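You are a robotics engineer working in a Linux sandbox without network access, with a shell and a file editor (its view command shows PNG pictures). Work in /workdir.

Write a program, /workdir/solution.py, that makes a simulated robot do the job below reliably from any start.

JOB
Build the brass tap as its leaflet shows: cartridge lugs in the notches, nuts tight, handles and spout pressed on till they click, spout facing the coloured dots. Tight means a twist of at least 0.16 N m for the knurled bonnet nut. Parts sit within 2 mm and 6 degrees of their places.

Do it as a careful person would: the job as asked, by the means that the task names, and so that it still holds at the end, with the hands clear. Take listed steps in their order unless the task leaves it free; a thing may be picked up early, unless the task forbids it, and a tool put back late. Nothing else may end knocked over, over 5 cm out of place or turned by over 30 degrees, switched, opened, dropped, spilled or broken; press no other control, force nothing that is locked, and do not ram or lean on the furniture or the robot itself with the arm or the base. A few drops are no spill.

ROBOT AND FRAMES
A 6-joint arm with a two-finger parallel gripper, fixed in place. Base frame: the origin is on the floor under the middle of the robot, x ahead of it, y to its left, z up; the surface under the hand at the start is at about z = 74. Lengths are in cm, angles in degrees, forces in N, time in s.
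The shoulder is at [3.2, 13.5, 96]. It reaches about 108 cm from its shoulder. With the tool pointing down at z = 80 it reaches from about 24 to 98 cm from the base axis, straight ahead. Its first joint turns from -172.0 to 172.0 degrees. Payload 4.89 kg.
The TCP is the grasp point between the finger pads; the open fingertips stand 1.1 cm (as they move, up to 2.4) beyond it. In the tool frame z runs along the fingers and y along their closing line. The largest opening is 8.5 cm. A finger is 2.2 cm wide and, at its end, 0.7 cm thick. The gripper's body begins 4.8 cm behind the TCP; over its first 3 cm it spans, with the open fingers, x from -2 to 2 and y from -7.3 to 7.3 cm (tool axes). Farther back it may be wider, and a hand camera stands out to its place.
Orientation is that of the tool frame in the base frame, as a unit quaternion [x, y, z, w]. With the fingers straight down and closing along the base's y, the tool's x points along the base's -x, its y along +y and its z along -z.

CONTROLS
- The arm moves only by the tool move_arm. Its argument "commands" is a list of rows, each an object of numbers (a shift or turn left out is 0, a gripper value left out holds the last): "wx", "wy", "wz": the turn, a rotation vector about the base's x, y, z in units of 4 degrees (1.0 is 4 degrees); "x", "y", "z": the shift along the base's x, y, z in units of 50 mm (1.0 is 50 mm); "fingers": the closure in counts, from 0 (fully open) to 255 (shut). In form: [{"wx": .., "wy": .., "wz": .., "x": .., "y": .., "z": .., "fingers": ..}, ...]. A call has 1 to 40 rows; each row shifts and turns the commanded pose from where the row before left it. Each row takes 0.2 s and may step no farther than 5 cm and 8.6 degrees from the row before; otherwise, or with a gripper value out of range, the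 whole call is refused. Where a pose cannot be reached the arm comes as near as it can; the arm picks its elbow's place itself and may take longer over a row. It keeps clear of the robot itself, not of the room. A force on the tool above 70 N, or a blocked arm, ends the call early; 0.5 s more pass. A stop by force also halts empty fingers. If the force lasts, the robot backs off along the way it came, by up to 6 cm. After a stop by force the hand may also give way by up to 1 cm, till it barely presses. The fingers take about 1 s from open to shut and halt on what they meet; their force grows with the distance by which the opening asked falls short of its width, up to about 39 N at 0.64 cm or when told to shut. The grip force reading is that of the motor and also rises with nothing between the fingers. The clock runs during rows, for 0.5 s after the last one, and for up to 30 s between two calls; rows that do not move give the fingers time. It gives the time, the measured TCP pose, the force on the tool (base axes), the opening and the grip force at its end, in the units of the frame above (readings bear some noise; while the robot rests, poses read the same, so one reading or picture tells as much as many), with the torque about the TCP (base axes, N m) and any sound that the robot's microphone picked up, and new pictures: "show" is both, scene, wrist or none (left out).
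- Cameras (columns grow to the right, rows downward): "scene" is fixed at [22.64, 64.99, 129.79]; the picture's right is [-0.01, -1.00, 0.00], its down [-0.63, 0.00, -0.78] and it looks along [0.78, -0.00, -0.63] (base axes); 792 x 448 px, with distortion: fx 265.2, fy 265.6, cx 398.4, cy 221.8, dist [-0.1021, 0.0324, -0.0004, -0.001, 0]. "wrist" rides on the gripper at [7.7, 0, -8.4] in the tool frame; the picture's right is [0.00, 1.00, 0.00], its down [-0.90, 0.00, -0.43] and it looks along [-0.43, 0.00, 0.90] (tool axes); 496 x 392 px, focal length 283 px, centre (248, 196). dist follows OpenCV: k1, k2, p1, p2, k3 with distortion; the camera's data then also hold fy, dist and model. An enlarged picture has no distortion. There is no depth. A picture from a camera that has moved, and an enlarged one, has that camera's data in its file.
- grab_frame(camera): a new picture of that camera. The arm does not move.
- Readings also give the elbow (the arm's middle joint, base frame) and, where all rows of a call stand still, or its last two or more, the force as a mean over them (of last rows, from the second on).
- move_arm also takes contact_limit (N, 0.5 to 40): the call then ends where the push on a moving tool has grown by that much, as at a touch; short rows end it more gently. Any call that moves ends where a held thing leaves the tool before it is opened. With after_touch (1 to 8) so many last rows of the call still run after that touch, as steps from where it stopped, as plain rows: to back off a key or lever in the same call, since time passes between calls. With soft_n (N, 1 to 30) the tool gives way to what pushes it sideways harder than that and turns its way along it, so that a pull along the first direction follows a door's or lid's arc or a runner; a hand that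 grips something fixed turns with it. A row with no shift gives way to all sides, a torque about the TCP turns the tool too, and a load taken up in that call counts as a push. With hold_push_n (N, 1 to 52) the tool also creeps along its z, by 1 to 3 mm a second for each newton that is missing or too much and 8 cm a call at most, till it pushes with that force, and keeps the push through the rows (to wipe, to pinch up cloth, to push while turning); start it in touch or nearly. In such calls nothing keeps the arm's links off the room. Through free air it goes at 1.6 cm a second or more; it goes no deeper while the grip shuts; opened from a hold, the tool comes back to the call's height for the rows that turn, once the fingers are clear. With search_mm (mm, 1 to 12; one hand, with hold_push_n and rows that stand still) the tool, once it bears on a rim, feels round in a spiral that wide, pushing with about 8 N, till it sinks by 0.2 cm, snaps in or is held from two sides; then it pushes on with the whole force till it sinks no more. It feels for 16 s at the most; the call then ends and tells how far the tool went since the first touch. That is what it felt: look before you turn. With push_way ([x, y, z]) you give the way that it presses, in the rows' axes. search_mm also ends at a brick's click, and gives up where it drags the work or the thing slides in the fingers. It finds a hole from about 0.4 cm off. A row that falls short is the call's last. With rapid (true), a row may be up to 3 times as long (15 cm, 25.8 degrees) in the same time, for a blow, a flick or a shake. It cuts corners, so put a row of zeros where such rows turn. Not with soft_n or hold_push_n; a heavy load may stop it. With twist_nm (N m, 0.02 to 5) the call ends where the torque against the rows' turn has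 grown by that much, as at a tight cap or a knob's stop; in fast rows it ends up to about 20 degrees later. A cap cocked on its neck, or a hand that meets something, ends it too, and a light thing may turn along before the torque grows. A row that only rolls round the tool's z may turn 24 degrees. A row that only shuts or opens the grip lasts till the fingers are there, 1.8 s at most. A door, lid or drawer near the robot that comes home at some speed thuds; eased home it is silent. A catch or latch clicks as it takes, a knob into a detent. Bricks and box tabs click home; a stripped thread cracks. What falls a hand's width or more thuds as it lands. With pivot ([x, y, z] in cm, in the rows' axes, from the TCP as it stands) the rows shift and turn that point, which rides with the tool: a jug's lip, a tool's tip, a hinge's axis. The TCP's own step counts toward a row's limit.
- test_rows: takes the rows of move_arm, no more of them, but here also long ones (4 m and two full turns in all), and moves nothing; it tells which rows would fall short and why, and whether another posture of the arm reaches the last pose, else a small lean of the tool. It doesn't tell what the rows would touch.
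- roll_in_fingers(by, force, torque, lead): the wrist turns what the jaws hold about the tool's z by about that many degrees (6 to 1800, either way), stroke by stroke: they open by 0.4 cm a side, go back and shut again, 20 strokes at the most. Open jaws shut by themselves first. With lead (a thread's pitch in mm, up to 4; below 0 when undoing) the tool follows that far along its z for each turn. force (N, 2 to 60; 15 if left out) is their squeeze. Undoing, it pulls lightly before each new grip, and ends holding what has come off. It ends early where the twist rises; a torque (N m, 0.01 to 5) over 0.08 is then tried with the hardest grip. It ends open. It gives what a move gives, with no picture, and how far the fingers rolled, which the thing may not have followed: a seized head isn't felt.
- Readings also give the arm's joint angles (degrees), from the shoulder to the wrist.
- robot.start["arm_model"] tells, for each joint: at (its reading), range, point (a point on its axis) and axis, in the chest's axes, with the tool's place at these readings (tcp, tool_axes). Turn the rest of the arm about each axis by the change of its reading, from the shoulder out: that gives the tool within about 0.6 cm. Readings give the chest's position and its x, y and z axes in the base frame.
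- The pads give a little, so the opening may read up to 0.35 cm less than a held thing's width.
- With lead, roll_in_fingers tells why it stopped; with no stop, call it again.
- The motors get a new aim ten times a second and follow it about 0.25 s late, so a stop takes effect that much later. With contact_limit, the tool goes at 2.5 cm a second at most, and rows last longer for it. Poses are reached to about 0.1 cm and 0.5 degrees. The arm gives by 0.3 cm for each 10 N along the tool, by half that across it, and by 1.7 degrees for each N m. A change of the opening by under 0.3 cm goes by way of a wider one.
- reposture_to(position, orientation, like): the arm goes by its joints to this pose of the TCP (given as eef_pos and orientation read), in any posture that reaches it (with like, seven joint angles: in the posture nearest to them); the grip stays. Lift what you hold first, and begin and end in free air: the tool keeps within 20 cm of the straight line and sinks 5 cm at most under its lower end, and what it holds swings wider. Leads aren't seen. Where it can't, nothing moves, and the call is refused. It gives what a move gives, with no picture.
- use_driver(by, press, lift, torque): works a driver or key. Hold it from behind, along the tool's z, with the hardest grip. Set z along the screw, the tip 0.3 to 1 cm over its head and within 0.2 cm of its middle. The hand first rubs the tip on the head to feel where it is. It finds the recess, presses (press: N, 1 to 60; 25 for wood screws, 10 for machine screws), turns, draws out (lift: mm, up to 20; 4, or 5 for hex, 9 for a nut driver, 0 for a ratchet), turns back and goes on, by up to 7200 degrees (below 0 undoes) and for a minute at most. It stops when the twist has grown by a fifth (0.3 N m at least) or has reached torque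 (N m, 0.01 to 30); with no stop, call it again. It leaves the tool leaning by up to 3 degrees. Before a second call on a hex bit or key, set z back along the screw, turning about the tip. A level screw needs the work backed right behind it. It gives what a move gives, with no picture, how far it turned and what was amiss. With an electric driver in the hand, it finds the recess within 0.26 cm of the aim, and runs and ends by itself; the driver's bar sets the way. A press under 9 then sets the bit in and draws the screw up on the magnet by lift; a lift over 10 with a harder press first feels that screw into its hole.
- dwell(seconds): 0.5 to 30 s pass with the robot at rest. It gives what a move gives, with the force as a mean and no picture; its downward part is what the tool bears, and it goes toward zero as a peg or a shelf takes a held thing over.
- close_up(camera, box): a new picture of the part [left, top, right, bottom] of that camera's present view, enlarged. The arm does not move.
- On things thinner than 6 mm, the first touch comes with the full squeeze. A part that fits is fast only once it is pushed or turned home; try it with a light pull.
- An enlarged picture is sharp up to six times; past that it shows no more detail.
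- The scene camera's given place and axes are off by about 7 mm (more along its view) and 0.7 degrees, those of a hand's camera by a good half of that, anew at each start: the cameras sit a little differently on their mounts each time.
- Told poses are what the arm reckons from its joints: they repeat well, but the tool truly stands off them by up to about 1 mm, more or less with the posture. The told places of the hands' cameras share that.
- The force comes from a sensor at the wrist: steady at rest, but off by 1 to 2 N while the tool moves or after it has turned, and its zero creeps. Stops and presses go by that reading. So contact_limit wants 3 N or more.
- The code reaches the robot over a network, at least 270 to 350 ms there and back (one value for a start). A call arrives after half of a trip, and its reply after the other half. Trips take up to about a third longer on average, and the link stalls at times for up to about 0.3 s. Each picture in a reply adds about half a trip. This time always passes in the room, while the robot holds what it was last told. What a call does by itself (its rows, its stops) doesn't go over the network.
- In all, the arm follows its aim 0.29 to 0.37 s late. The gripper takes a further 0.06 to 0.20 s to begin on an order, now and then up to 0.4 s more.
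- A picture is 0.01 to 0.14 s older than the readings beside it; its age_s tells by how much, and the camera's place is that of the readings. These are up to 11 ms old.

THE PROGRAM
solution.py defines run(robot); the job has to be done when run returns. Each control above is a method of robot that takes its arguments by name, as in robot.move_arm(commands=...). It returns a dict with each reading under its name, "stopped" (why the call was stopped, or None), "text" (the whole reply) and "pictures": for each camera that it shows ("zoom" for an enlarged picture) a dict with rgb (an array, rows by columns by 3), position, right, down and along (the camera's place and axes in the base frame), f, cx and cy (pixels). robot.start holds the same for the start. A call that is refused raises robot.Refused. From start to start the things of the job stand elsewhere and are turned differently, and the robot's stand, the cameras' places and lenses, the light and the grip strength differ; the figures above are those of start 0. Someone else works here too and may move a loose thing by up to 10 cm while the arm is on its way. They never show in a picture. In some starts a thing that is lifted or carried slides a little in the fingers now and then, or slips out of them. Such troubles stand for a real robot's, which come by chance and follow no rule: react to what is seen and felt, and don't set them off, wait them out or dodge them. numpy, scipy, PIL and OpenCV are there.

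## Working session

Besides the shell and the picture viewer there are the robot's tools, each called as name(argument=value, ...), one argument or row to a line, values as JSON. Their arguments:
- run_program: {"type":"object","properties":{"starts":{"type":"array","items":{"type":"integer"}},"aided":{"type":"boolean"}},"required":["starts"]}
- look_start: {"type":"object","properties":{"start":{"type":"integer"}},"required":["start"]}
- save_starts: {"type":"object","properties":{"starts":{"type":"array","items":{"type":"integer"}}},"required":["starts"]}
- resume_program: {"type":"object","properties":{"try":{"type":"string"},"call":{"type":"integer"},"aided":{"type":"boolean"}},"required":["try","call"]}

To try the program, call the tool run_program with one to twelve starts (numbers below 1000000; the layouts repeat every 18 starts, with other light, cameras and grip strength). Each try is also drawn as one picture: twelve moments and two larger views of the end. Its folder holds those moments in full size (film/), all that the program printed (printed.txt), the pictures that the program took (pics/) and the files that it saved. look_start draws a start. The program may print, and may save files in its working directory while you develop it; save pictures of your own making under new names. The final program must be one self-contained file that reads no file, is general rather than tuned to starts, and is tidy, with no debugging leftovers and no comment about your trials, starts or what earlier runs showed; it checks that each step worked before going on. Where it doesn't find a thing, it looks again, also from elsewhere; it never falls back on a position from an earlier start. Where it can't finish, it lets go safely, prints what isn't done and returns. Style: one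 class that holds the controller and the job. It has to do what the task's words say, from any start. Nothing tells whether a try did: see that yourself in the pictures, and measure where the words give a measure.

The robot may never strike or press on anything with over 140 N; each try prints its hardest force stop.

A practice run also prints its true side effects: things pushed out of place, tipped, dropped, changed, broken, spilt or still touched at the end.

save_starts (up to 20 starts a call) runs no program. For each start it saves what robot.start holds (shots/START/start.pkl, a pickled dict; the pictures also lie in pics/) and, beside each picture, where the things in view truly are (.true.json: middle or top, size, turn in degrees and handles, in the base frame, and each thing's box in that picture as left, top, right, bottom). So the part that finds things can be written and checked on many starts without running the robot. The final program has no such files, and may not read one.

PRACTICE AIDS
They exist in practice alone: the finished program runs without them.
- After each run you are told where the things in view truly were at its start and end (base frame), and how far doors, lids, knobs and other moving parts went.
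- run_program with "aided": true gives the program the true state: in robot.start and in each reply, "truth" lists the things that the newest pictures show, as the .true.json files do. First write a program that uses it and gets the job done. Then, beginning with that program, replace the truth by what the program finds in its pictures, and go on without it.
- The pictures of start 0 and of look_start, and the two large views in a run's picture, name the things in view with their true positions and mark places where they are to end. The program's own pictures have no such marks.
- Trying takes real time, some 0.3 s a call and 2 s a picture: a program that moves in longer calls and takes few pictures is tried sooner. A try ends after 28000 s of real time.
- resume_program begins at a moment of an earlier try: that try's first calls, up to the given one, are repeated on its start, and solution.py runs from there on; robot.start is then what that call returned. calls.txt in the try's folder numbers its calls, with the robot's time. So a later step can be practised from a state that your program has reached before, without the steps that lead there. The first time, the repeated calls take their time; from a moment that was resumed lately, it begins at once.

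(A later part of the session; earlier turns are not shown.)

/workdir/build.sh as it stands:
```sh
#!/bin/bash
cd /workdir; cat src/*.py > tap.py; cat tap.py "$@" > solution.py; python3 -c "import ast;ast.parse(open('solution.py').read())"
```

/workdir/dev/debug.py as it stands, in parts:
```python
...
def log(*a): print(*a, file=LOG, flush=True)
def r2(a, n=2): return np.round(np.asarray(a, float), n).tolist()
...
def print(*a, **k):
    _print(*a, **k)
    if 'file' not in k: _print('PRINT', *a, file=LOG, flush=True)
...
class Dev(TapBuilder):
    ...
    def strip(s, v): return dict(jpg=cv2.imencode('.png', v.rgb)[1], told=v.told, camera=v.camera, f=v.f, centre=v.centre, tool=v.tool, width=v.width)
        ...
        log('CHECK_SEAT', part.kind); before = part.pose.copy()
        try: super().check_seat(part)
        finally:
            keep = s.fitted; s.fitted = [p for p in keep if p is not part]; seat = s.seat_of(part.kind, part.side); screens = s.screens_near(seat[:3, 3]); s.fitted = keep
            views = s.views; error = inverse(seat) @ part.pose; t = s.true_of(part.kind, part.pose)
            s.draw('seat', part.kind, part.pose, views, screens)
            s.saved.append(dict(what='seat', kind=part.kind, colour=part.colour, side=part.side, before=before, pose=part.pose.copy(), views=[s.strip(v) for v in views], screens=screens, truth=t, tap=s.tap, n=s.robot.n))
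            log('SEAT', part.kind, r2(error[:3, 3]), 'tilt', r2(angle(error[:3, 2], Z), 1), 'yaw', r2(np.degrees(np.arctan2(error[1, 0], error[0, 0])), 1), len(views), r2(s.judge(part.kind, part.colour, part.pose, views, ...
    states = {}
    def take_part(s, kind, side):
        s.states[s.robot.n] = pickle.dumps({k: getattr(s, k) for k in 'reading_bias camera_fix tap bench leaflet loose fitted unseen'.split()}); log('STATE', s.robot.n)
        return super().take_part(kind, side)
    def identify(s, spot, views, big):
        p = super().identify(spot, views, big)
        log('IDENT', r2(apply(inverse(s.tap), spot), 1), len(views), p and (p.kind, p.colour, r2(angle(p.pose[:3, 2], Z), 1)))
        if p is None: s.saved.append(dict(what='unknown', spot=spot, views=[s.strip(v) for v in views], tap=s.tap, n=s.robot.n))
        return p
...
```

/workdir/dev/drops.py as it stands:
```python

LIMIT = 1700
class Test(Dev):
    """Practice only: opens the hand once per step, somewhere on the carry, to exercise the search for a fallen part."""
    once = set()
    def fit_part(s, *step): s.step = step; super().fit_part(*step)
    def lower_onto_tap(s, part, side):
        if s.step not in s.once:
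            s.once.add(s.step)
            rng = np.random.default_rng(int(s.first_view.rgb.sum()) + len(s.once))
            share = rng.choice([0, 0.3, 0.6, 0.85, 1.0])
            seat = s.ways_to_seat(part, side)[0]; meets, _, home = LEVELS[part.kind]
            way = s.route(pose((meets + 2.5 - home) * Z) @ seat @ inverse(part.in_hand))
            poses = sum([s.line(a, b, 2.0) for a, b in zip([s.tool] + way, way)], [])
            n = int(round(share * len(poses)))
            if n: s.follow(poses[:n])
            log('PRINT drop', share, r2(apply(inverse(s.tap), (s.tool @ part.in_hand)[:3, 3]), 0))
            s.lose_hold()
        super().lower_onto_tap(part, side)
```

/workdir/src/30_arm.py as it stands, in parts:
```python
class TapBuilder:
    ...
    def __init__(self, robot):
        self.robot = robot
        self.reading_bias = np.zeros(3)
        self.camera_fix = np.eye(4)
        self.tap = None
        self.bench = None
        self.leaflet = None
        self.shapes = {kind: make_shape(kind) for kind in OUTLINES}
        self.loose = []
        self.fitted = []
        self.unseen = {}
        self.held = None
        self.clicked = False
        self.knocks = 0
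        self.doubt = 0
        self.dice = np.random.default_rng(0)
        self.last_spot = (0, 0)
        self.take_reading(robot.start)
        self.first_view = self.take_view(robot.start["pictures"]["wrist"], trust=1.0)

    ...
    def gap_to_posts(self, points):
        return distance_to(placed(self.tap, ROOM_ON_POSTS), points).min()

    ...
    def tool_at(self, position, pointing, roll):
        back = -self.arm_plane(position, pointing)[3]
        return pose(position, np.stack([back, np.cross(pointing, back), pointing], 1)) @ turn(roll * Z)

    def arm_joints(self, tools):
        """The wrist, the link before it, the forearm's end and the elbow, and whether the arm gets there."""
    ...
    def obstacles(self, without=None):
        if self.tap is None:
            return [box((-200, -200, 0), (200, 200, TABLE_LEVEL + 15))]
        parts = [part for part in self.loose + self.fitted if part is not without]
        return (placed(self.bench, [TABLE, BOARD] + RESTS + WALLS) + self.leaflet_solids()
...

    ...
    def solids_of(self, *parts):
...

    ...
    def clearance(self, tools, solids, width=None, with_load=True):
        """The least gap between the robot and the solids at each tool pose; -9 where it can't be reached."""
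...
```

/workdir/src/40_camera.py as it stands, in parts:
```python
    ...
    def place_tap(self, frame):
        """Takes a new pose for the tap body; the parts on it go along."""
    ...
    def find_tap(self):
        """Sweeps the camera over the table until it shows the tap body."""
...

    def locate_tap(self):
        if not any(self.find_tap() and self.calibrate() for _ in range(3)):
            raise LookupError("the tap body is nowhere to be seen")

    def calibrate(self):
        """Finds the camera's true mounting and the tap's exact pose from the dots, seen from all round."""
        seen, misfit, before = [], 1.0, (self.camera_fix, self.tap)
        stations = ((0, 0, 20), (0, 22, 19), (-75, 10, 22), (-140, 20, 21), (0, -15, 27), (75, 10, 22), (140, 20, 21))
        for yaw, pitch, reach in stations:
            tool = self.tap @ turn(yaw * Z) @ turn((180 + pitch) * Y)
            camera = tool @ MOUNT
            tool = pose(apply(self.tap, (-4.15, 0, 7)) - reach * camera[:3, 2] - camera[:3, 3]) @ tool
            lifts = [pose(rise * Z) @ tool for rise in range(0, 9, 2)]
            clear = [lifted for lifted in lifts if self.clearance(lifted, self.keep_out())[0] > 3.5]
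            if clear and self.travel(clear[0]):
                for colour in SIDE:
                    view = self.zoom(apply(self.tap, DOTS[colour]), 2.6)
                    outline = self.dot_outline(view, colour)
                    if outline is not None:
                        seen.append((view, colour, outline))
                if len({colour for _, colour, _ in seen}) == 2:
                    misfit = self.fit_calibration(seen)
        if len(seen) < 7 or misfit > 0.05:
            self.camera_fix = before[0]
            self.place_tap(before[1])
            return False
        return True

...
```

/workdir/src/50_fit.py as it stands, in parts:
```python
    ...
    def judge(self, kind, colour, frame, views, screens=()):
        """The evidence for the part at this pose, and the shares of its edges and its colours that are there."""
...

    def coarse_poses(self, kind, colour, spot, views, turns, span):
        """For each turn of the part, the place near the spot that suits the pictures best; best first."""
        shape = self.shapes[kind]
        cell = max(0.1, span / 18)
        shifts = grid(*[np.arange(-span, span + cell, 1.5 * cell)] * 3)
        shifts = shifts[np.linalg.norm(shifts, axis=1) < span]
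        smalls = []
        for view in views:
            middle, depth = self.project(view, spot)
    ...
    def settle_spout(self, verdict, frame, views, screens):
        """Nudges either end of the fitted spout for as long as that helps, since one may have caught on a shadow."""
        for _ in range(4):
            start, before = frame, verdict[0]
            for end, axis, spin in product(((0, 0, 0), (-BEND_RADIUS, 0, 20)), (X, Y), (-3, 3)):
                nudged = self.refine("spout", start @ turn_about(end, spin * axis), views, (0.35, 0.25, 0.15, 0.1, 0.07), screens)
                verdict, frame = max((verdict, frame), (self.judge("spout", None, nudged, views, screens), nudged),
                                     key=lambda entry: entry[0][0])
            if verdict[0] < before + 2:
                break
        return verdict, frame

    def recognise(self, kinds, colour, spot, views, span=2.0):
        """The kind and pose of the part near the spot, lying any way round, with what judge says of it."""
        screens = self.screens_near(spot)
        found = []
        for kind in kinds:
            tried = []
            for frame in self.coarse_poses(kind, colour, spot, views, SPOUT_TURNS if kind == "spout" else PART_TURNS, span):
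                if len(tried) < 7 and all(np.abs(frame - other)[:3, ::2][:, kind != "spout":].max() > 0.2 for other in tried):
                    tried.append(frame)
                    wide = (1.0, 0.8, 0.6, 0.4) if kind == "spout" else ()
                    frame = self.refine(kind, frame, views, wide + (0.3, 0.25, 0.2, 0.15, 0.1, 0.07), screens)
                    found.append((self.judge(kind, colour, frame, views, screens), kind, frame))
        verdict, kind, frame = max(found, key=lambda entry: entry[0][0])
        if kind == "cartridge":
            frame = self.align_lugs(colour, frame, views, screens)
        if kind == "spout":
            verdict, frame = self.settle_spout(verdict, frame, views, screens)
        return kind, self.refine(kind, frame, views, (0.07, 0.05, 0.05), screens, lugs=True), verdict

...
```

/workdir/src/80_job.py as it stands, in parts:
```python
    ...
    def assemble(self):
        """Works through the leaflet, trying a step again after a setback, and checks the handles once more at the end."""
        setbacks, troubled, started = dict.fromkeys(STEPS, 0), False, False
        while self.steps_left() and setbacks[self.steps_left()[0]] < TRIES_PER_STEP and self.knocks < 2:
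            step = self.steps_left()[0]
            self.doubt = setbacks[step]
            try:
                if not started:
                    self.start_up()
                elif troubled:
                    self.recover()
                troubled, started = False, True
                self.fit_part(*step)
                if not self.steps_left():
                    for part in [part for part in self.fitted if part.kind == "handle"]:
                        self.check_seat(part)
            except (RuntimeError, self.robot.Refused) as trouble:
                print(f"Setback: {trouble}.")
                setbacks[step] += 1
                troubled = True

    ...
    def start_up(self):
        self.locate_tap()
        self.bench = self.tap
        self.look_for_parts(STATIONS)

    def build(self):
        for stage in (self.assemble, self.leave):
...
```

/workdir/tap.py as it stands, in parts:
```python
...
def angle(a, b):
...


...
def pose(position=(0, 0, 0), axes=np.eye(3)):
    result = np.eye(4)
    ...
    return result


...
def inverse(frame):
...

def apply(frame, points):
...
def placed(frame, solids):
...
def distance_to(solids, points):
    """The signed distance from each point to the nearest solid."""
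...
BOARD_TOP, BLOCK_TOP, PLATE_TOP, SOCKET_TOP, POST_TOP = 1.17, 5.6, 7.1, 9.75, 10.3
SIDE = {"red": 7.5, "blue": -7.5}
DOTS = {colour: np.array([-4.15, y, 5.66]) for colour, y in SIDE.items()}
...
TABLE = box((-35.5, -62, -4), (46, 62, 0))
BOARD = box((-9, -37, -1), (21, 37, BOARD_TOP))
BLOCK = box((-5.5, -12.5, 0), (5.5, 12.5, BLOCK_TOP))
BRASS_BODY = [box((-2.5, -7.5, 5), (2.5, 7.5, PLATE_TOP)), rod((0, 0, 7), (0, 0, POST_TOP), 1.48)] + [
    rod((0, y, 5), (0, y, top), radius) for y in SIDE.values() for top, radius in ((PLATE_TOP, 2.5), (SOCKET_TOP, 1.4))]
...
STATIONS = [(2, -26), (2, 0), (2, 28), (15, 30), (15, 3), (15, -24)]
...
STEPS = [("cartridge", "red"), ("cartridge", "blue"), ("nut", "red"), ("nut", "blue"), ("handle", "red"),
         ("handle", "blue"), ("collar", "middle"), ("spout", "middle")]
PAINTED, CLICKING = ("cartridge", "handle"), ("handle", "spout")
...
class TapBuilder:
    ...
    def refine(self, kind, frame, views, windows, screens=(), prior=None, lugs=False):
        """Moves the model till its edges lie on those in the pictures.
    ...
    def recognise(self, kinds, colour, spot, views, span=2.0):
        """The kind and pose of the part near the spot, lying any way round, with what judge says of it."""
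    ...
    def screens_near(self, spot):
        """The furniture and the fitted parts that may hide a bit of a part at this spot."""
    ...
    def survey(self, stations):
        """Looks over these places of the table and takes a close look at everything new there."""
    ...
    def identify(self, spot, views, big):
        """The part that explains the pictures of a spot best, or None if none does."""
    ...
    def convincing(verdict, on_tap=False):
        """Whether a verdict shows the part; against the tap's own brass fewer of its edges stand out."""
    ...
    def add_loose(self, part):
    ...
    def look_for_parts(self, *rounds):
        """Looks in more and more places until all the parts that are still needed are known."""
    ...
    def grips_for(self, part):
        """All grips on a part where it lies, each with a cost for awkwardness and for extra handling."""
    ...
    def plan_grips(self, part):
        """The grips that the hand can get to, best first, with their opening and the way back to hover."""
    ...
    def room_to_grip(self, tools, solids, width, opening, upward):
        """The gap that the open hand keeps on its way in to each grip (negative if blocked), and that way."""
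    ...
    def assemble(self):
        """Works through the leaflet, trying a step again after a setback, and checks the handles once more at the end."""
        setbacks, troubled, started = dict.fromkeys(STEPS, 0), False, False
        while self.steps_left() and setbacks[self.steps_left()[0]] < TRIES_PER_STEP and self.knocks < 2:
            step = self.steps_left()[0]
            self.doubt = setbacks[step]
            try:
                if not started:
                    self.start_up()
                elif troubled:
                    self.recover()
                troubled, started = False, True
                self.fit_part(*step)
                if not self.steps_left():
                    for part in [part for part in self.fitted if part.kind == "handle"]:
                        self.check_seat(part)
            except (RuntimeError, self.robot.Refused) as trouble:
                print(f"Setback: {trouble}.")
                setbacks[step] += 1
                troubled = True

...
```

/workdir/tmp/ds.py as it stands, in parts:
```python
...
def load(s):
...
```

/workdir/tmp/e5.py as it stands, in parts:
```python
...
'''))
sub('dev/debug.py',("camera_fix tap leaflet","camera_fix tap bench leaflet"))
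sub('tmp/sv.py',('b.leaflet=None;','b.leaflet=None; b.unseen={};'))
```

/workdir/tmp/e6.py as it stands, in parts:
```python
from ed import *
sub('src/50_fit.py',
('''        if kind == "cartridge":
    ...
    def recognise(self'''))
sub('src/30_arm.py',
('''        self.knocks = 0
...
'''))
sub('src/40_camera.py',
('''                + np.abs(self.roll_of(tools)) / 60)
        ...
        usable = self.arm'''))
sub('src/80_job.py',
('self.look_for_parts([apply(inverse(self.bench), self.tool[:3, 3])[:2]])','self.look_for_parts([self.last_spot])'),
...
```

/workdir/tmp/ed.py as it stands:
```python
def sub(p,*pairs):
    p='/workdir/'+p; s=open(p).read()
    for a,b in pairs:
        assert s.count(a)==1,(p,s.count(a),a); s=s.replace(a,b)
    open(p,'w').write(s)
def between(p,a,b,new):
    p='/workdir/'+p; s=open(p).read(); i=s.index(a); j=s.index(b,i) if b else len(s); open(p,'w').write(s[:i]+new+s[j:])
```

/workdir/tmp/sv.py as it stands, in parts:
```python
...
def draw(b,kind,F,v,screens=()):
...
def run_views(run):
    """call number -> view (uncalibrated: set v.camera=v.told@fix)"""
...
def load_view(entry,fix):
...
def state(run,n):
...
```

```bash
cd /workdir && grep -n "^PRINT\|^IDENT\|^PICK_UP\|^SURVEY\|^PUT" runs/027_start2/log.txt | grep -v "2 None" | cut -c1-120 | sed -n '12,200p' | awk '{printf "%s; ", $0} END{print ""}' | sed 's/Setback: //g; s/(2, -26), (2, 0).*-24)\]; /STATIONS; /' | cut -c1-200 >/dev/null; grep -n "^PRINT\|^IDENT\|^PUT" runs/027_start2/log.txt | grep -v "2 None" | cut -c1-90 | sed -n '12,90p'
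```

```text
166:IDENT [-4.9, -7.8, 2.0] 3 ('cartridge', 'blue', 175.8)
185:IDENT [-13.8, 20.0, 1.5] 2 ('cartridge', 'red', 90.6)
188:IDENT [-13.8, 20.0, 1.5] 3 ('cartridge', 'red', 90.2)
203:PUT_DOWN cartridge
219:IDENT [-5.2, 27.1, 4.5] 2 ('cartridge', 'red', 0.0)
266:PUT_DOWN cartridge
282:IDENT [-1.6, 26.7, 4.0] 2 ('cartridge', 'blue', 0.0)
296:PRINT drop 0.3 [-1.0, 21.0, 15.0]
298:PRINT Setback: the cartridge left the fingers.
330:PRINT Setback: there is no clear way to the cartridge.
369:IDENT [0.3, 24.2, 2.5] 2 ('cartridge', 'blue', 90.1)
372:IDENT [0.3, 24.2, 2.5] 3 ('cartridge', 'blue', 90.0)
387:PUT_DOWN cartridge
401:IDENT [-1.0, 27.0, 3.5] 2 ('cartridge', 'blue', 0.0)
404:IDENT [-1.0, 27.0, 3.5] 3 ('cartridge', 'blue', 0.0)
454:PUT_DOWN nut
470:IDENT [-1.0, 27.0, 2.0] 2 ('nut', None, 0.0)
477:PRINT Setback: the nut is no longer where it was seen.
516:IDENT [10.6, -12.4, 2.0] 2 ('nut', None, 0.0)
532:PRINT drop 0.85 [-0.0, 11.0, 14.0]
534:PRINT Setback: the nut left the fingers.
608:PRINT Setback: there is no clear way to the nut.
647:IDENT [3.5, 16.0, 2.5] 2 ('nut', None, 0.0)
666:PRINT drop 1.0 [0.0, -7.0, 15.0]
668:PRINT Setback: the nut left the fingers.
755:PRINT drop 1.0 [-0.0, 7.0, 15.0]
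757:PRINT Setback: the handle left the fingers.
842:PRINT drop 0.85 [-0.0, -2.0, 15.0]
844:PRINT Setback: the handle left the fingers.
954:PRINT Setback: there is no clear way to the handle.
996:IDENT [-5.2, -8.1, 2.5] 3 None
1008:IDENT [-5.3, -7.9, 2.0] 3 None
1022:IDENT [-5.2, -7.9, 2.5] 3 ('cartridge', 'blue', 177.3)
1083:PRINT Setback: there is no clear way to the handle.
1167:PRINT Setback: there is no clear way to the handle.
1261:PRINT Setback: there is no clear way to the handle.
1359:PRINT Setback: there is no clear way to the handle.
1452:PRINT Stopped: the handle is nowhere to be seen.
1458:PRINT Not done: blue handle, middle collar, middle spout
```

```bash
cd /workdir && python3 - <<'EOF'
L=open('runs/027_start17/log.txt').read().splitlines()
for i,l in enumerate(L):
    if 'left the fingers' in l and not any('PRINT drop' in x for x in L[i-3:i]):
        j=max(k for k in range(i) if L[k].startswith(('PICK_UP','PUT_DOWN')))
        print('---',L[j]); 
        for x in L[max(j+1,i-7):i]: print(x[:175])
EOF
```

```text
--- PICK_UP nut
  254 move_arm t482 {} 1 [32.09, 90.37, 84.35] F [1.7, 4.9, 2.1] T [-0.86, 0.13, -0.07] w 5.63 
  255 move_arm t483 {} 3 [32.81, 92.35, 80.66] F [2.4, 5.3, 3.2] T [-0.99, 0.24, -0.03] w 5.63 
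  256 move_arm t486 {'contact_limit': 6} 10 [33.67, 94.43, 76.8] F [0.3, 0.2, 0.1] T [-0.04, 0.03, 0.02] w 5.63 
  257 move_arm t489 {} 1 [33.7, 94.47, 76.76] F [0.2, -0.3, -0.2] T [0.05, 0.0, 0.0] w 3.57 
  258 move_arm t491 {} 3 [33.69, 94.48, 79.26] F [0.2, 0.1, -1.5] T [0.06, 0.0, 0.0] w 3.57 
  259 move_arm t493 {} 3 [33.69, 94.47, 85.21] F [0.1, 0.3, -0.2] T [-0.04, 0.01, -0.01] w 0.0 ['stopped in row 3: the held thing left the tool; the commanded pose is ']
  260 move_arm t495 {} 1 [33.69, 94.47, 85.2] F [-0.2, 0.7, -0.4] T [-0.06, -0.03, -0.05] w 4.58 
--- PICK_UP nut
  294 move_arm t549 {} 1 [58.75, 48.99, 82.34] F [-0.4, -1.0, -0.5] T [0.17, -0.01, 0.06] w 5.6 
  295 move_arm t552 {'contact_limit': 6} 11 [58.58, 48.99, 77.69] F [-0.2, 0.2, -0.4] T [-0.02, -0.02, 0.01] w 5.6 
  296 move_arm t554 {} 1 [58.58, 49.0, 77.7] F [0.4, 0.0, -0.2] T [-0.01, 0.02, 0.01] w 3.6 
  297 move_arm t556 {} 3 [58.59, 48.97, 80.14] F [-0.1, 0.4, -1.5] T [-0.06, 0.0, 0.0] w 3.6 
  298 move_arm t557 {} 2 [58.58, 48.97, 85.09] F [0.4, 0.2, -1.4] T [-0.04, 0.06, -0.01] w 1.99 
  299 dwell t560 {'seconds': 1.5} 0 [58.58, 48.97, 85.08] F [-0.4, 0.3, -1.3] T [-0.03, -0.04, 0.0] w 0.0 
  300 move_arm t561 {} 1 [58.58, 48.97, 85.08] F [-0.5, -0.1, -0.9] T [0.01, -0.06, 0.0] w 4.58 
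--- PICK_UP nut
  474 move_arm t954 {} 1 [18.55, 67.44, 83.91] F [0.1, 0.9, 0.8] T [-0.15, 0.0, 0.05] w 5.63 
  475 move_arm t956 {} 1 [18.51, 67.54, 82.23] F [-0.3, 1.0, 0.5] T [-0.16, -0.06, 0.05] w 5.63 
  476 move_arm t958 {'contact_limit': 6} 10 [18.55, 67.56, 77.74] F [0.0, 0.3, 0.1] T [-0.04, 0.01, 0.0] w 5.63 
  477 move_arm t960 {} 1 [18.55, 67.56, 77.75] F [-0.3, -0.2, 0.3] T [0.0, -0.04, -0.01] w 3.6 
  478 move_arm t962 {} 3 [18.55, 67.56, 80.24] F [-0.1, 0.1, -0.3] T [-0.01, -0.03, -0.02] w 0.56 
  479 move_arm t963 {} 2 [18.55, 67.55, 80.25] F [-0.2, 0.0, 0.1] T [-0.01, -0.03, -0.02] w 0.0 ['stopped in row 1: the held thing left the tool; the commanded pose is ']
  480 move_arm t965 {} 1 [18.55, 67.56, 80.24] F [0.1, -0.1, -0.3] T [0.01, 0.01, -0.01] w 4.58 
--- PICK_UP collar
  831 close_up [161, 126, 342, 269]
  832 move_arm t1678 {} 1 [59.52, 46.44, 83.82] F [-1.2, -2.1, -1.3] T [0.35, -0.13, 0.07] w 6.61 
  833 move_arm t1680 {} 1 [59.62, 46.49, 82.03] F [-0.8, -1.7, -1.4] T [0.3, -0.07, 0.06] w 6.61 
  834 move_arm t1682 {'contact_limit': 6} 10 [59.63, 46.5, 77.54] F [-0.4, 0.0, 0.2] T [0.01, -0.05, 0.0] w 6.61 
  835 move_arm t1685 {} 1 [59.63, 46.5, 77.55] F [-0.6, 0.1, 0.6] T [-0.01, -0.08, 0.01] w 4.51 
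  836 move_arm t1688 {} 3 [59.62, 46.47, 80.03] F [0.1, -0.2, -0.4] T [0.03, 0.0, -0.01] w 0.0 ['stopped in row 3: the held thing left the tool; the commanded pose is ']
  837 move_arm t1690 {} 1 [59.62, 46.46, 80.03] F [0.0, -0.4, 0.1] T [0.05, 0.0, 0.0] w 5.6 
```

```bash
cd /workdir && cat > tmp/c8.py <<'EOF'
from sv import *
ims=[]
for run in ('027_start2','027_start9','027_start17'):
    V=run_views(run); L=open('runs/%s/log.txt'%run).read().splitlines(); seen=0
    for i,l in enumerate(L):
        if l.startswith('LOOK_ON_TAP'):
            _,kind,side=l.split(); calls=[]
            for x in L[i+1:]:
                if not x.startswith('  '): break
                if 'close_up' in x: calls.append(int(x.split()[0]))
            if run=='027_start2' and calls[0]>800: continue
            b=state(run,calls[0]); colour=side if kind in PAINTED else None
            ys=sorted((0,*SIDE.values()),key=lambda y:abs(y-SIDE.get(side,0))); out=[]
            for k in range(len(calls)//2):
                vs=[load_view(V[n],b.camera_fix) for n in calls[2*k:2*k+2]]; spot=apply(b.tap,(0,ys[k],POST_TOP+.5))
                _,F,v=b.recognise([kind],colour,spot,vs,3.5); G=inverse(b.tap)@F
                out.append('%s t%.0f %s'%(np.round(G[:3,3],1),angle(G[:3,2],Z),np.round(v,2)))
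                if k==len(calls)//2-1 and v[0]>15 and b.convincing(v,True): ims.append(cv2.resize(np.vstack([draw(b,kind,F,x,b.screens_near(spot)) for x in vs]),None,fx=.4,fy=.4,interpolation=cv2.INTER_AREA))
            print(run[4:],calls[0],kind,side,' | '.join(out))
cv2.imwrite('tmp/m.jpg',np.hstack(ims))
EOF
export OMP_NUM_THREADS=1 OPENBLAS_NUM_THREADS=1; python3 tmp/c8.py
```

```text
start2 110 cartridge red [0.9 6.8 5.2] t10 [1.12 0.39 0.69] | [ 0.8 -1.4  7.1] t30 [6.62 0.48 0.92] | [-0.  -9.2  6.9] t29 [3.09 0.45 0.33]
start2 445 nut red [-0.5  7.5  7.1] t24 [18.9   0.53  0.95]
start2 550 nut blue [-0.1 -7.5  9.1] t0 [40.26  0.72  0.94]
start2 620 handle red [-0.   7.5 10.4] t0 [61.27  0.86  0.84]
start2 688 handle blue [ 0.1 -7.6  9.4] t158 [17.64  0.51  0.69] | [-0.6 -0.4  8.8] t163 [13.56  0.32  0.87] | [-0.2  7.4  8.9] t165 [16.    0.51  0.88]
start2 745 handle blue [-0.2 -7.5  8.3] t154 [12.47  0.7   0.93] | [-0.3  0.7 10.8] t173 [12.98  0.31  0.73] | [-1.1  7.3  8.5] t148 [22.13  0.65  0.81]
start9 112 cartridge red [-0.1  7.5  7.4] t0 [26.54  0.88  0.76]
start9 452 handle blue [-0.  -7.5  9.5] t160 [15.1   0.47  0.7 ] | [-1.   0.6  9.9] t170 [19.1   0.37  0.9 ] | [-0.2  7.5  8.9] t166 [13.63  0.51  0.87]
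start9 586 collar middle [-0.4 -1.2  6.5] t28 [18.95  0.26  0.97] | [-0.4  7.6  6.6] t10 [27.81  0.86  0.98]
start17 183 cartridge blue [ 0.1 -6.8  5.9] t34 [5.25 0.46 0.5 ] | [ 0.5 -0.4  6.3] t9 [6.9  0.49 0.9 ] | [-0.9  9.   5.9] t16 [ 7.48  0.65 -0.03]
```

View /workdir/tmp/m.jpg

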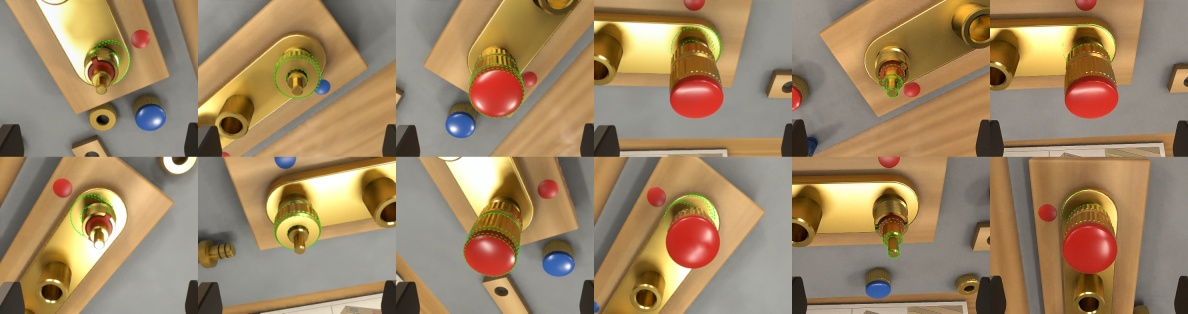

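```bash
cd /workdir && cat > tmp/e7.py <<'EOF'
from ed import *
sub('src/50_fit.py',
('''    def coarse_poses(self''','''    def weigh(self, kind, colour, frame, views, screens):
        """As judge, but a pose at which the part would be sunk into something counts for little."""
        solids = placed(self.bench, [TABLE, BOARD]) + placed(self.tap, [BLOCK])
        plugged = angle(frame[:3, 2], Z) < 12 and self.gap_to_posts(frame[:3, 3] + 2.5 * Z) < -1.5
        if not (plugged and kind in ("cartridge", "spout")):
            solids += placed(self.tap, BRASS_BODY) + self.solids_of(*self.fitted)
        depth = -distance_to(solids, apply(frame, self.shapes[kind].sparse_skin)).min()
        evidence, edges, colours = self.judge(kind, colour, frame, views, screens)
        return evidence - 40 * max(depth - 0.42, 0), edges * (depth < 0.6), colours

    def coarse_poses(self'''),
('(self.judge("spout", None, nudged, views, screens), nudged)','(self.weigh("spout", None, nudged, views, screens), nudged)'),
('found.append((self.judge(kind, colour, frame, views, screens), kind, frame))','found.append((self.weigh(kind, colour, frame, views, screens), kind, frame))'))
between('src/40_camera.py','    def locate_tap(','    def calibrate(','''    def locate_tap(self):
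        """Measures the tap's pose; one that can only be seen from afar keeps its pose if it hasn't moved."""
        before = self.tap
        for _ in range(3):
            if not self.find_tap():
                continue
            if self.calibrate():
                return
            if self.surveyed and np.abs(self.tap - before).max() < 1:
                return self.place_tap(before)
        raise LookupError("the tap body is nowhere to be seen")

''')
sub('src/30_arm.py',('''        self.leaflet = None
''','''        self.leaflet = None
        self.surveyed = False
'''))
sub('src/80_job.py',
('''        self.bench = self.tap
        self.look_for_parts(STATIONS)
''','''        self.bench = self.tap
        self.survey(STATIONS)
        self.surveyed = True
'''),
('setbacks, troubled, started = dict.fromkeys(STEPS, 0), False, False','setbacks, troubled = dict.fromkeys(STEPS, 0), False'),
('if not started:','if not self.surveyed:'),
('troubled, started = False, True','troubled = False'))
sub('dev/debug.py',
('''    states = {}''','''    def add_loose(s, p): log('ADD', p.kind, p.colour, r2(apply(inverse(s.tap), p.pose[:3, 3]), 1), r2(angle(p.pose[:3, 2], Z), 0)); super().add_loose(p)
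    states = {}'''))
EOF
cd tmp && python3 e7.py && cd .. && ./build.sh dev/debug.py dev/drops.py && export OMP_NUM_THREADS=1 OPENBLAS_NUM_THREADS=1 && python3 tmp/c8.py && sed -i 's/^    best=.*//; /for rnd in range(2)/,/s+=. | .+desc/d' tmp/c7.py && python3 tmp/c7.py | cut -c1-70
```

```text
start2 110 cartridge red [0.5 9.  5.4] t28 [-19.35   0.     0.49] | [ 0.8 -1.4  7.1] t30 [-20.34   0.     0.92] | [ 0.4 -9.2  6.7] t42 [-25.66   0.     0.4 ]
start2 445 nut red [-1.8  5.  13.7] t133 [9.59 0.28 0.75]
start2 550 nut blue [-0.1 -7.5  9.1] t0 [40.26  0.72  0.94]
start2 620 handle red [-0.   7.5 10.4] t0 [61.27  0.86  0.84]
start2 688 handle blue [ 0.1 -7.6  9.4] t158 [-11.13   0.     0.69] | [ 0.3 -0.7  9.1] t150 [-16.59   0.     0.78] | [-0.4  7.2  8.8] t172 [-12.81   0.     0.99]
start2 745 handle blue [-0.2 -7.5  8.3] t154 [-13.42   0.     0.93] | [-0.3  0.7 10.8] t173 [-10.86   0.     0.73] | [-0.1  7.4  8.1] t157 [-10.06   0.     0.66]
start9 112 cartridge red [-0.1  7.5  7.4] t0 [26.54  0.88  0.76]
start9 452 handle blue [-0.8 -6.6  9.6] t136 [-11.74   0.     0.87] | [-1.   0.6  9.9] t170 [-6.56  0.    0.9 ] | [-0.2  7.5  8.9] t166 [-11.56   0.     0.87]
start9 586 collar middle [ 0.2 -1.3  7.5] t38 [-1.35  0.    0.91] | [-0.4  7.6  6.6] t10 [12.03  0.    0.98]
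start17 183 cartridge blue [-1.8 -8.5  7. ] t13 [5.19 0.48 0.2 ] | [ 0.5 -0.4  6.3] t9 [-13.79   0.     0.9 ] | [-0.4  9.1  6. ] t19 [-18.39   0.     0.13]
3_start0   foot z3.20 el 0.3 0.4 [182.4    0.85   0.52] t2 t0
3_start11  foot z3.19 el 0.2 -0.3 [243.87   0.94   0.75] t2 t0
3_start12  foot z3.16 el 0.0 -0.1 [182.71   0.76   0.62] t2 t0
3_start5   foot z3.20 el -0.1 -0.2 [188.48   0.81   0.6 ] t3 t0
3_start7   foot z3.08 el 0.6 0.1 [191.22   0.84   0.59] t3 t0
4_start14  foot z3.01 el 1.3 0.6 [179.06   0.87   0.48] t3 t0
4_start16  foot z3.24 el -0.1 0.2 [171.08   0.8    0.52] t3 t0
4_start17  foot z3.16 el 0.1 -0.2 [192.18   0.8    0.63] t3 t0
4_start17  foot z3.10 el 0.1 -0.7 [214.49   0.88   0.72] t2 t0
4_start6   foot z3.08 el 0.7 0.2 [202.75   0.85   0.64] t2 t0
4_start9   foot z3.18 el 0.3 -0.2 [199.16   0.85   0.61] t2 t0
5_start17  foot z3.16 el 0.1 -0.2 [200.69   0.83   0.65] t3 t0
5_start6   foot z3.11 el 0.5 -0.3 [203.14   0.85   0.63] t2 t0
6_start17  foot z3.20 el 0.1 -0.0 [182.48   0.78   0.61] t3 t0
6_start17  foot z3.16 el 0.1 0.1 [179.19   0.77   0.6 ] t3 t0
6_start6   foot z3.13 el 0.4 0.2 [200.39   0.84   0.64] t3 t0
6_start6   foot z2.83 el -2.0 1.7 [215.92   0.91   0.67] t2 t0
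```

```bash
cd /workdir && cat > tmp/e8.py <<'EOF'
from ed import *
sub('src/40_camera.py',
('''            if self.surveyed and np.abs(self.tap - before).max() < 1:
                return self.place_tap(before)
''','''            if self.surveyed and all(np.linalg.norm(apply(self.tap - before, dot)) < 1.2 for dot in DOTS.values()):
                self.place_tap(before)
                return
'''))
sub('dev/drops.py',('if s.step not in s.once:','if s.step not in s.once and s.step[1] != "red":'))
EOF
cd tmp && python3 e8.py && cd .. && ./build.sh dev/debug.py dev/drops.py
```

```text
(no output)
```

run_program(
  starts=[9,16,5,12],
  aided=true,
)

```text
start 9: the program ran to its end; ended at 1261 s after 572 calls; force stops 0; side effects: none; picture: runs/028_start9/film.png
truly, at the start (base frame, cm): red valve cartridge middle [82.4, 21.5, 78.0], turned 76.0 degrees; blue valve cartridge middle [60.2, 31.3, 78.0], turned -74.0 degrees; spout collar middle [83.9, -22.3, 76.2], turned 48.0 degrees; knurled bonnet nut middle [84.7, 26.7, 76.0], turned -65.0 degrees; red tap handle middle [68.2, 27.6, 76.7], turned 31.0 degrees; knurled bonnet nut middle [60.2, 41.2, 76.0], turned -59.0 degrees; blue tap handle middle [82.7, 12.4, 76.7], turned -33.0 degrees; brass spout middle [68.7, -20.4, 77.3], turned 99.0 degrees; tap body middle [66.9, 6.5, 79.7], turned -90.0 degrees
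truly, at the end (base frame, cm): spout collar middle [66.9, 6.5, 82.1], turned -122.0 degrees; knurled bonnet nut middle [66.9, 14.0, 83.4], turned -83.0 degrees; red tap handle middle [66.9, 14.0, 86.0], turned 13.0 degrees; knurled bonnet nut middle [66.9, -1.0, 83.4], turned -108.0 degrees; blue tap handle middle [66.9, -1.0, 86.0], turned -41.0 degrees; brass spout middle [62.1, 6.6, 92.3], turned -90.0 degrees; tap body middle [66.9, 6.5, 79.7], turned -90.0 degrees
Setback: the cartridge left the fingers.
Setback: the nut left the fingers.
Setback: the handle left the fingers.
Setback: the collar left the fingers.
Setback: the spout left the fingers.
The tap is built.

start 16: the program ran to its end; ended at 933 s after 473 calls; force stops 0; side effects: none; picture: runs/028_start16/film.png
truly, at the start (base frame, cm): red valve cartridge middle [80.8, 33.1, 76.8], turned -31.0 degrees; blue valve cartridge middle [69.3, 18.7, 78.0], turned 22.0 degrees; spout collar middle [74.5, -15.3, 76.2], turned -102.0 degrees; knurled bonnet nut middle [60.3, 30.2, 76.0], turned 44.0 degrees; red tap handle middle [48.4, 28.0, 76.7], turned -81.0 degrees; knurled bonnet nut middle [58.8, 38.4, 76.0], turned -164.0 degrees; blue tap handle middle [70.8, 13.5, 76.7], turned 109.0 degrees; brass spout middle [58.7, -20.4, 77.3], turned 98.0 degrees; tap body middle [56.9, 6.5, 79.7], turned -90.0 degrees; grey parts board middle [62.9, 6.5, 75.2], turned -90.0 degrees
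truly, at the end (base frame, cm): red valve cartridge middle [56.9, 14.0, 83.9], turned 91.0 degrees; blue valve cartridge middle [56.8, -1.0, 83.9], turned 90.0 degrees; knurled bonnet nut middle [56.9, -1.0, 83.9], turned 2.0 degrees; red tap handle middle [48.4, 28.0, 76.7], turned -81.0 degrees; knurled bonnet nut middle [56.9, 14.0, 83.4], turned 165.0 degrees; blue tap handle middle [70.8, 13.5, 76.7], turned 109.0 degrees; brass spout middle [58.7, -20.4, 77.3], turned 98.0 degrees; tap body middle [56.9, 6.5, 79.7], turned -90.0 degrees
Setback: the cartridge left the fingers.
Setback: the cartridge is no longer where it was seen.
Setback: the fingers did not close on the cartridge as planned.
Setback: the fingers did not close on the cartridge as planned.
Setback: the nut left the fingers.
Stopped: the nut is nowhere to be seen.
Not done: blue nut, red handle, blue handle, middle collar, middle spout

start 5: the program ran to its end; ended at 831 s after 452 calls; force stops 0; side effects: none; picture: runs/028_start5/film.png
truly, at the start (base frame, cm): red valve cartridge middle [86.1, 38.8, 76.8], turned -97.0 degrees; blue valve cartridge middle [81.7, 13.4, 78.0], turned -143.0 degrees; spout collar middle [77.7, -6.4, 76.2], turned -69.0 degrees; knurled bonnet nut middle [57.0, 34.9, 76.0], turned 100.0 degrees; red tap handle middle [63.3, 33.9, 76.7], turned -27.0 degrees; knurled bonnet nut middle [76.3, 19.3, 76.0], turned -112.0 degrees; blue tap handle middle [79.6, 42.4, 76.7], turned 33.0 degrees; brass spout middle [63.7, -15.4, 77.3], turned 100.0 degrees
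truly, at the end (base frame, cm): red valve cartridge middle [61.9, 19.0, 83.9], turned -89.0 degrees; blue valve cartridge middle [76.6, 5.2, 76.2], turned 80.0 degrees; spout collar middle [77.7, -6.4, 76.2], turned -69.0 degrees; knurled bonnet nut middle [57.0, 34.9, 76.0], turned 100.0 degrees; red tap handle middle [63.3, 33.9, 76.7], turned -27.0 degrees; knurled bonnet nut middle [76.3, 19.3, 76.0], turned -112.0 degrees; blue tap handle middle [79.6, 42.4, 76.7], turned 33.0 degrees; brass spout middle [63.7, -15.4, 77.3], turned 99.0 degrees; tap body middle [61.9, 11.5, 79.7], turned -90.0 degrees
Setback: the cartridge left the fingers.
Setback: there is no clear way to the cartridge.
Setback: there is no clear way to the cartridge.
Setback: there is no clear way to the cartridge.
Setback: there is no clear way to the cartridge.
Setback: there is no clear way to the cartridge.
Setback: there is no clear way to the cartridge.
Setback: there is no clear way to the cartridge.
Setback: there is no clear way to the cartridge.
Setback: there is no clear way to the cartridge.
Not done: blue cartridge, red nut, blue nut, red handle, blue handle, middle collar, middle spout

start 12: the program ran to its end; ended at 1679 s after 796 calls; force stops 0; side effects: none; picture: runs/028_start12/film.png
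truly, at the start (base frame, cm): red valve cartridge middle [67.1, 41.5, 78.0], turned 72.0 degrees; blue valve cartridge middle [82.5, 33.0, 78.0], turned -147.0 degrees; spout collar middle [77.7, 10.8, 76.2], turned -87.0 degrees; knurled bonnet nut middle [54.4, 30.6, 76.0], turned 151.0 degrees; red tap handle middle [74.9, 17.5, 76.7], turned -32.0 degrees; knurled bonnet nut middle [74.7, 39.4, 76.0], turned 30.0 degrees; blue tap handle middle [84.7, 38.8, 76.1], turned 94.0 degrees; brass spout middle [63.7, -20.5, 77.3], turned 100.0 degrees; tap body middle [61.9, 6.5, 79.7], turned -90.0 degrees
truly, at the end (base frame, cm): spout collar middle [61.9, 6.6, 82.1], turned 59.0 degrees; knurled bonnet nut middle [61.9, 14.0, 83.4], turned 145.0 degrees; red tap handle middle [61.9, 14.0, 86.0], turned -29.0 degrees; knurled bonnet nut middle [61.9, -1.0, 83.4], turned -24.0 degrees; blue tap handle middle [61.9, -1.0, 86.0], turned 71.0 degrees; brass spout middle [57.2, 6.4, 92.3], turned -89.0 degrees; tap body middle [61.9, 6.5, 79.7], turned -90.0 degrees
Setback: the cartridge left the fingers.
Setback: the cartridge left the fingers.
Setback: the nut left the fingers.
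Setback: the nut left the fingers.
Setback: the handle left the fingers.
Setback: the collar left the fingers.
Setback: the spout left the fingers.
The tap is built.
```

```bash
cd /workdir; python3 tmp/sum.py 028 | sed 's/the //g; s/left fingers\./left/g; s/|cartb sur <there is no clear way to cartridge.> //g' | cut -c1-900; echo; grep "^ADD\|^PRINT" runs/028_start5/log.txt | tail -22 | head -7; echo; grep "^ADD\|^PRINT" runs/028_start16/log.txt | sed -n '9,30p'; grep -B12 "did not close" runs/028_start16/log.txt | grep "move_arm" | cut -c1-150 | tail -5
```

```text
028_start12 796 calls; seat worst 0.13 cm 1.5 deg edge 0.86: sur |cartr s |cartb <drop 0.0 [21.0, 26.0, 8.0]> <cartridge left> |cartb sur put put <cartridge left> |cartb sur put |nutr |nutb <drop 0.0 [13.0, 33.0, 8.0]> <nut left> |nutb sur <nut left> |nutb sur |handr |handb put <drop 1.0 [-0.0, -7.0, 15.0]> <handle left> |handb loo |collm <drop 0.85 [4.0, 1.0, 13.0]> <collar left> |collm loo sur put put |spoum <drop 1.0 [-0.0, -0.0, 13.0]> <spout left> |spoum loo sur sur id? id? sur s yaw1.4 <The tap is built.>
028_start16 473 calls; seat worst 0.05 cm 0.2 deg edge 0.86: sur |cartr |cartb <drop 0.6 [5.0, 0.0, 11.0]> <cartridge left> |cartb loo sur <cartridge is no longer where it was seen.> |cartb sur id? <fingers did not close on cartridge as planned.> |cartb sur <fingers did not close on cartridge as planned.> |cartb sur id? |nutr |nutb <drop 1.0 [0.0, -8.0, 15.0]> <nut left> |nutb loo sur sur sur sur loo <Stopped: nut is nowhere to be seen.> <Not done: blue nut, red handle, blue handle, middle collar, middle spout>
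028_start5 452 calls; seat worst 0.05 cm 0.1 deg edge 0.92: sur |cartr |cartb <drop 0.85 [4.0, -6.0, 12.0]> <cartridge left> |cartb loo sur <there is no clear way to cartridge.> <Not done: blue cartridge, red nut, blue nut, red handle, blue handle, middle collar, middle spout>
028_start9 572 calls; seat worst 0.09 cm 1.0 deg edge 0.86: sur |cartr |cartb <drop 0.0 [-7.0, 25.0, 8.0]> <cartridge left> |cartb sur |nutr |nutb <drop 1.0 [0.0, -8.0, 15.0]> <nut left> |nutb loo |handr |handb <drop 0.6 [6.0, -3.0, 13.0]> <handle left> |handb sur put |collm <drop 0.6 [7.0, -12.0, 16.0]> THUD@389 <collar left> |collm sur put put |spoum <drop 0.85 [2.0, -2.0, 13.0]> <spout left> |spoum loo sur yaw-0.4 <The tap is built.>

ADD cartridge red [0.0, 7.4, 7.1] 0.0
PRINT drop 0.85 [4.0, -6.0, 12.0]
PRINT Setback: the cartridge left the fingers.
ADD cartridge blue [17.5, -6.9, 2.1] 90.0
PRINT Setback: there is no clear way to the cartridge.
ADD cartridge blue [17.4, -7.0, 2.1] 90.0
PRINT Setback: there is no clear way to the cartridge.

ADD cartridge red [-0.0, 7.5, 7.0] 0.0
PRINT drop 0.6 [5.0, 0.0, 11.0]
PRINT Setback: the cartridge left the fingers.
ADD cartridge blue [5.0, 0.4, 5.1] 4.0
PRINT Setback: the cartridge is no longer where it was seen.
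ADD cartridge blue [5.0, 0.4, 5.2] 1.0
PRINT Setback: the fingers did not close on the cartridge as planned.
ADD cartridge blue [4.9, 0.3, 5.0] 0.0
PRINT Setback: the fingers did not close on the cartridge as planned.
ADD cartridge blue [5.0, 0.4, 5.6] 0.0
ADD cartridge blue [-0.0, -7.5, 7.1] 0.0
ADD nut None [-0.0, 7.4, 9.0] 0.0
PRINT drop 1.0 [0.0, -8.0, 15.0]
PRINT Setback: the nut left the fingers.
PRINT Stopped: the nut is nowhere to be seen.
PRINT Not done: blue nut, red handle, blue handle, middle collar, middle spout
  257 move_arm t469 {} 1 [62.02, 6.8, 90.32] F [-0.5, 0.0, 0.7] T [0.01, -0.07, -0.02] w 3.44 
  258 move_arm t470 {} 1 [61.9, 6.89, 88.81] F [0.0, -0.6, 0.9] T [0.09, -0.01, 0.0] w 3.44 
  259 move_arm t473 {'contact_limit': 6} 11 [61.92, 6.86, 84.23] F [-0.4, 0.9, -0.1] T [-0.13, -0.03, -0.01] w 3.44 
  260 move_arm t475 {} 1 [61.92, 6.86, 84.23] F [-0.8, 0.4, -0.2] T [-0.07, -0.09, -0.01] w 1.96 
  261 move_arm t476 {} 1 [61.92, 6.86, 84.23] F [-0.8, 0.2, -0.5] T [-0.03, -0.09, -0.01] w 3.44 
```

```bash
cd /workdir && cat >> tmp/sv.py <<'EOF'
def full_state(run,n):
    b=state(run,n); j=json.load(open(sorted(glob.glob('/workdir/runs/%s/pics/*_wrist.json'%run))[0]))
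    b.first_view=Record(f=j['f'],centre=np.array([j['cx'],j['cy']])-.5,rgb=np.zeros((392,496,3))); b.width=8.5; b.tool=b.tool_at(apply(b.tap,(0,0,30)),-Z,0); return b
def inspections(run,pat):
    """(line, calls) of each IDENT line matching pat"""
    last=[]
    for l in open('/workdir/runs/%s/log.txt'%run):
        if l.startswith('INSPECT'): last=[]
        m=re.match(r'  (\d+) close_up',l)
        if m: last.append(int(m[1]))
        if l.startswith('IDENT') and re.search(pat,l): yield l.strip(),list(last)
def ident(run,line,calls):
    b=full_state(run,calls[0]); V=run_views(run); vs=[load_view(V[n],b.camera_fix) for n in calls]; spot=apply(b.tap,eval(line[6:line.index(']')+1]))
    return b,vs,spot
EOF
cat > tmp/c9.py <<'EOF'
from sv import *
ims=[]
run='028_start16'
for line,calls in list(inspections(run,"cartridge', 'blue"))[1:3]:
    b,vs,spot=ident(run,line,calls); k,F,v=b.recognise(['cartridge'],'blue',spot,vs,2.2); G=inverse(b.tap)@F; sc=b.screens_near(spot)
    T=b.refine('cartridge',b.tap@pose((5,.4,5.6)),vs,(.2,.15,.1,.07),sc)
    print(line,calls,np.round(G[:3,3],2),np.round(v,2),'true',np.round((inverse(b.tap)@T)[:3,3],2),np.round(b.weigh('cartridge','blue',T,vs,sc),2))
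ims+=[draw(b,'cartridge',F,x,sc) for x in vs[:2]]
L=open('runs/%s/log.txt'%run).read().splitlines(); V=run_views(run)
for i,l in enumerate(L):
    if l.startswith('LOOK_ON_TAP nut'):
        calls=[int(x.split()[0]) for x in L[i+1:i+10] if 'close_up' in x][:2]; b=state(run,calls[0]); vs=[load_view(V[n],b.camera_fix) for n in calls]; spot=apply(b.tap,(0,-7.5,POST_TOP+.5))
        k,F,v=b.recognise(['nut'],None,spot,vs,3.5); sc=b.screens_near(spot); T=b.refine('nut',b.tap@pose((0,-7.5,9.1)),vs,(.2,.15,.1,.07),sc)
        print('nut',np.round((inverse(b.tap)@F)[:3,3],2),angle(F[:3,2],Z).round(),np.round(v,2),'true',np.round((inverse(b.tap)@T)[:3,3],2),np.round(b.weigh('nut',None,T,vs,sc),2),np.round(b.judge('nut',None,T,vs,sc),2))
ims+=[draw(b,'nut',F,x,sc) for x in vs]
cv2.imwrite('tmp/m.jpg',cv2.resize(np.hstack(ims),None,fx=.6,fy=.6,interpolation=cv2.INTER_AREA))
run='028_start5'; line,calls=list(inspections(run,"cartridge', 'blue"))[2]; b,vs,spot=ident(run,line,calls); p=b.identify(spot,vs,False); b.add_loose(p)
print(np.round(inverse(b.tap)@p.pose,2)); print([(q.kind,np.round(apply(inverse(b.tap),q.pose[:3,3]),1).tolist()) for q in b.loose], np.round(apply(inverse(b.tap),b.leaflet[:3,3]),1))
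grips=b.grips_for(p); tools=p.pose@np.linalg.inv([g.in_hand for g in grips]); tilts=angle(tools[:,:3,2],-Z); ok=b.arm_joints(tools)[4]&(tilts<63); print(len(grips),'usable',ok.sum())
sol=b.obstacles(without=p)
for w in (1.5,2.02):
    I=[i for i in np.flatnonzero(ok) if grips[i].width==w]; c=b.clearance(tools[I],sol,w); print(w,len(I),np.sort(c)[-5:].round(2),[np.sort(b.room_to_grip(tools[I],sol,w,w+s,u)[0])[-2:].round(2) for s in (2,.8) for u in (0,1)])
print(len([1 for _ in zip(b.plan_grips(p),range(30))]))
EOF
export OMP_NUM_THREADS=1 OPENBLAS_NUM_THREADS=1; python3 tmp/c9.py
```

```text
IDENT [5.2, 0.3, 5.5] 2 ('cartridge', 'blue', 5.2) [155, 159] [5.06 0.41 5.05] [13.16  0.69  0.29] true [4.98 0.37 5.59] [33.7   0.9   0.53]
IDENT [5.2, 0.3, 5.5] 3 ('cartridge', 'blue', 4.1) [155, 159, 162] [4.94 0.37 5.08] [15.34  0.6   0.32] true [4.98 0.37 5.59] [51.76  0.9   0.52]
nut [-0.81 -7.98  7.42] 2.0 [1.99 0.   0.92] true [ 0.02 -7.45  8.95] [49.25  0.88  0.85] [49.25  0.88  0.85]
nut [-0.3  -7.61  7.16] 45.0 [-0.81  0.    0.92] true [ 0.01 -7.46  9.01] [47.69  0.88  0.77] [47.69  0.88  0.77]
[[ 1.600e-01 -7.000e-02 -9.800e-01  1.748e+01]
 [ 8.800e-01 -4.300e-01  1.800e-01 -6.880e+00]
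 [-4.400e-01 -9.000e-01 -1.000e-02  2.070e+00]
 [ 0.000e+00  0.000e+00  0.000e+00  1.000e+00]]
[('spout', [6.5, -15.9, 3.1]), ('handle', [17.7, 30.9, 1.1]), ('handle', [1.4, 22.4, 1.1]), ('nut', [14.4, 7.8, 1.1]), ('collar', [15.7, -17.9, 1.1]), ('nut', [-4.9, 23.4, 1.1]), ('cartridge', [17.5, -6.9, 2.1])] [25.1 -2.9 -0.1]
1950 usable 136
1.5 88 [-2.16 -2.01 -1.82 -1.61 -1.43] [array([-1.64, -1.46]), array([-1.64, -1.46]), array([-1.64, -1.46]), array([-1.64, -1.46])]
2.02 48 [-1.94 -1.93 -1.91 -1.91 -1.82] [array([-1.94, -1.85]), array([-1.94, -1.85]), array([-1.94, -1.85]), array([-1.94, -1.85])]
0
```

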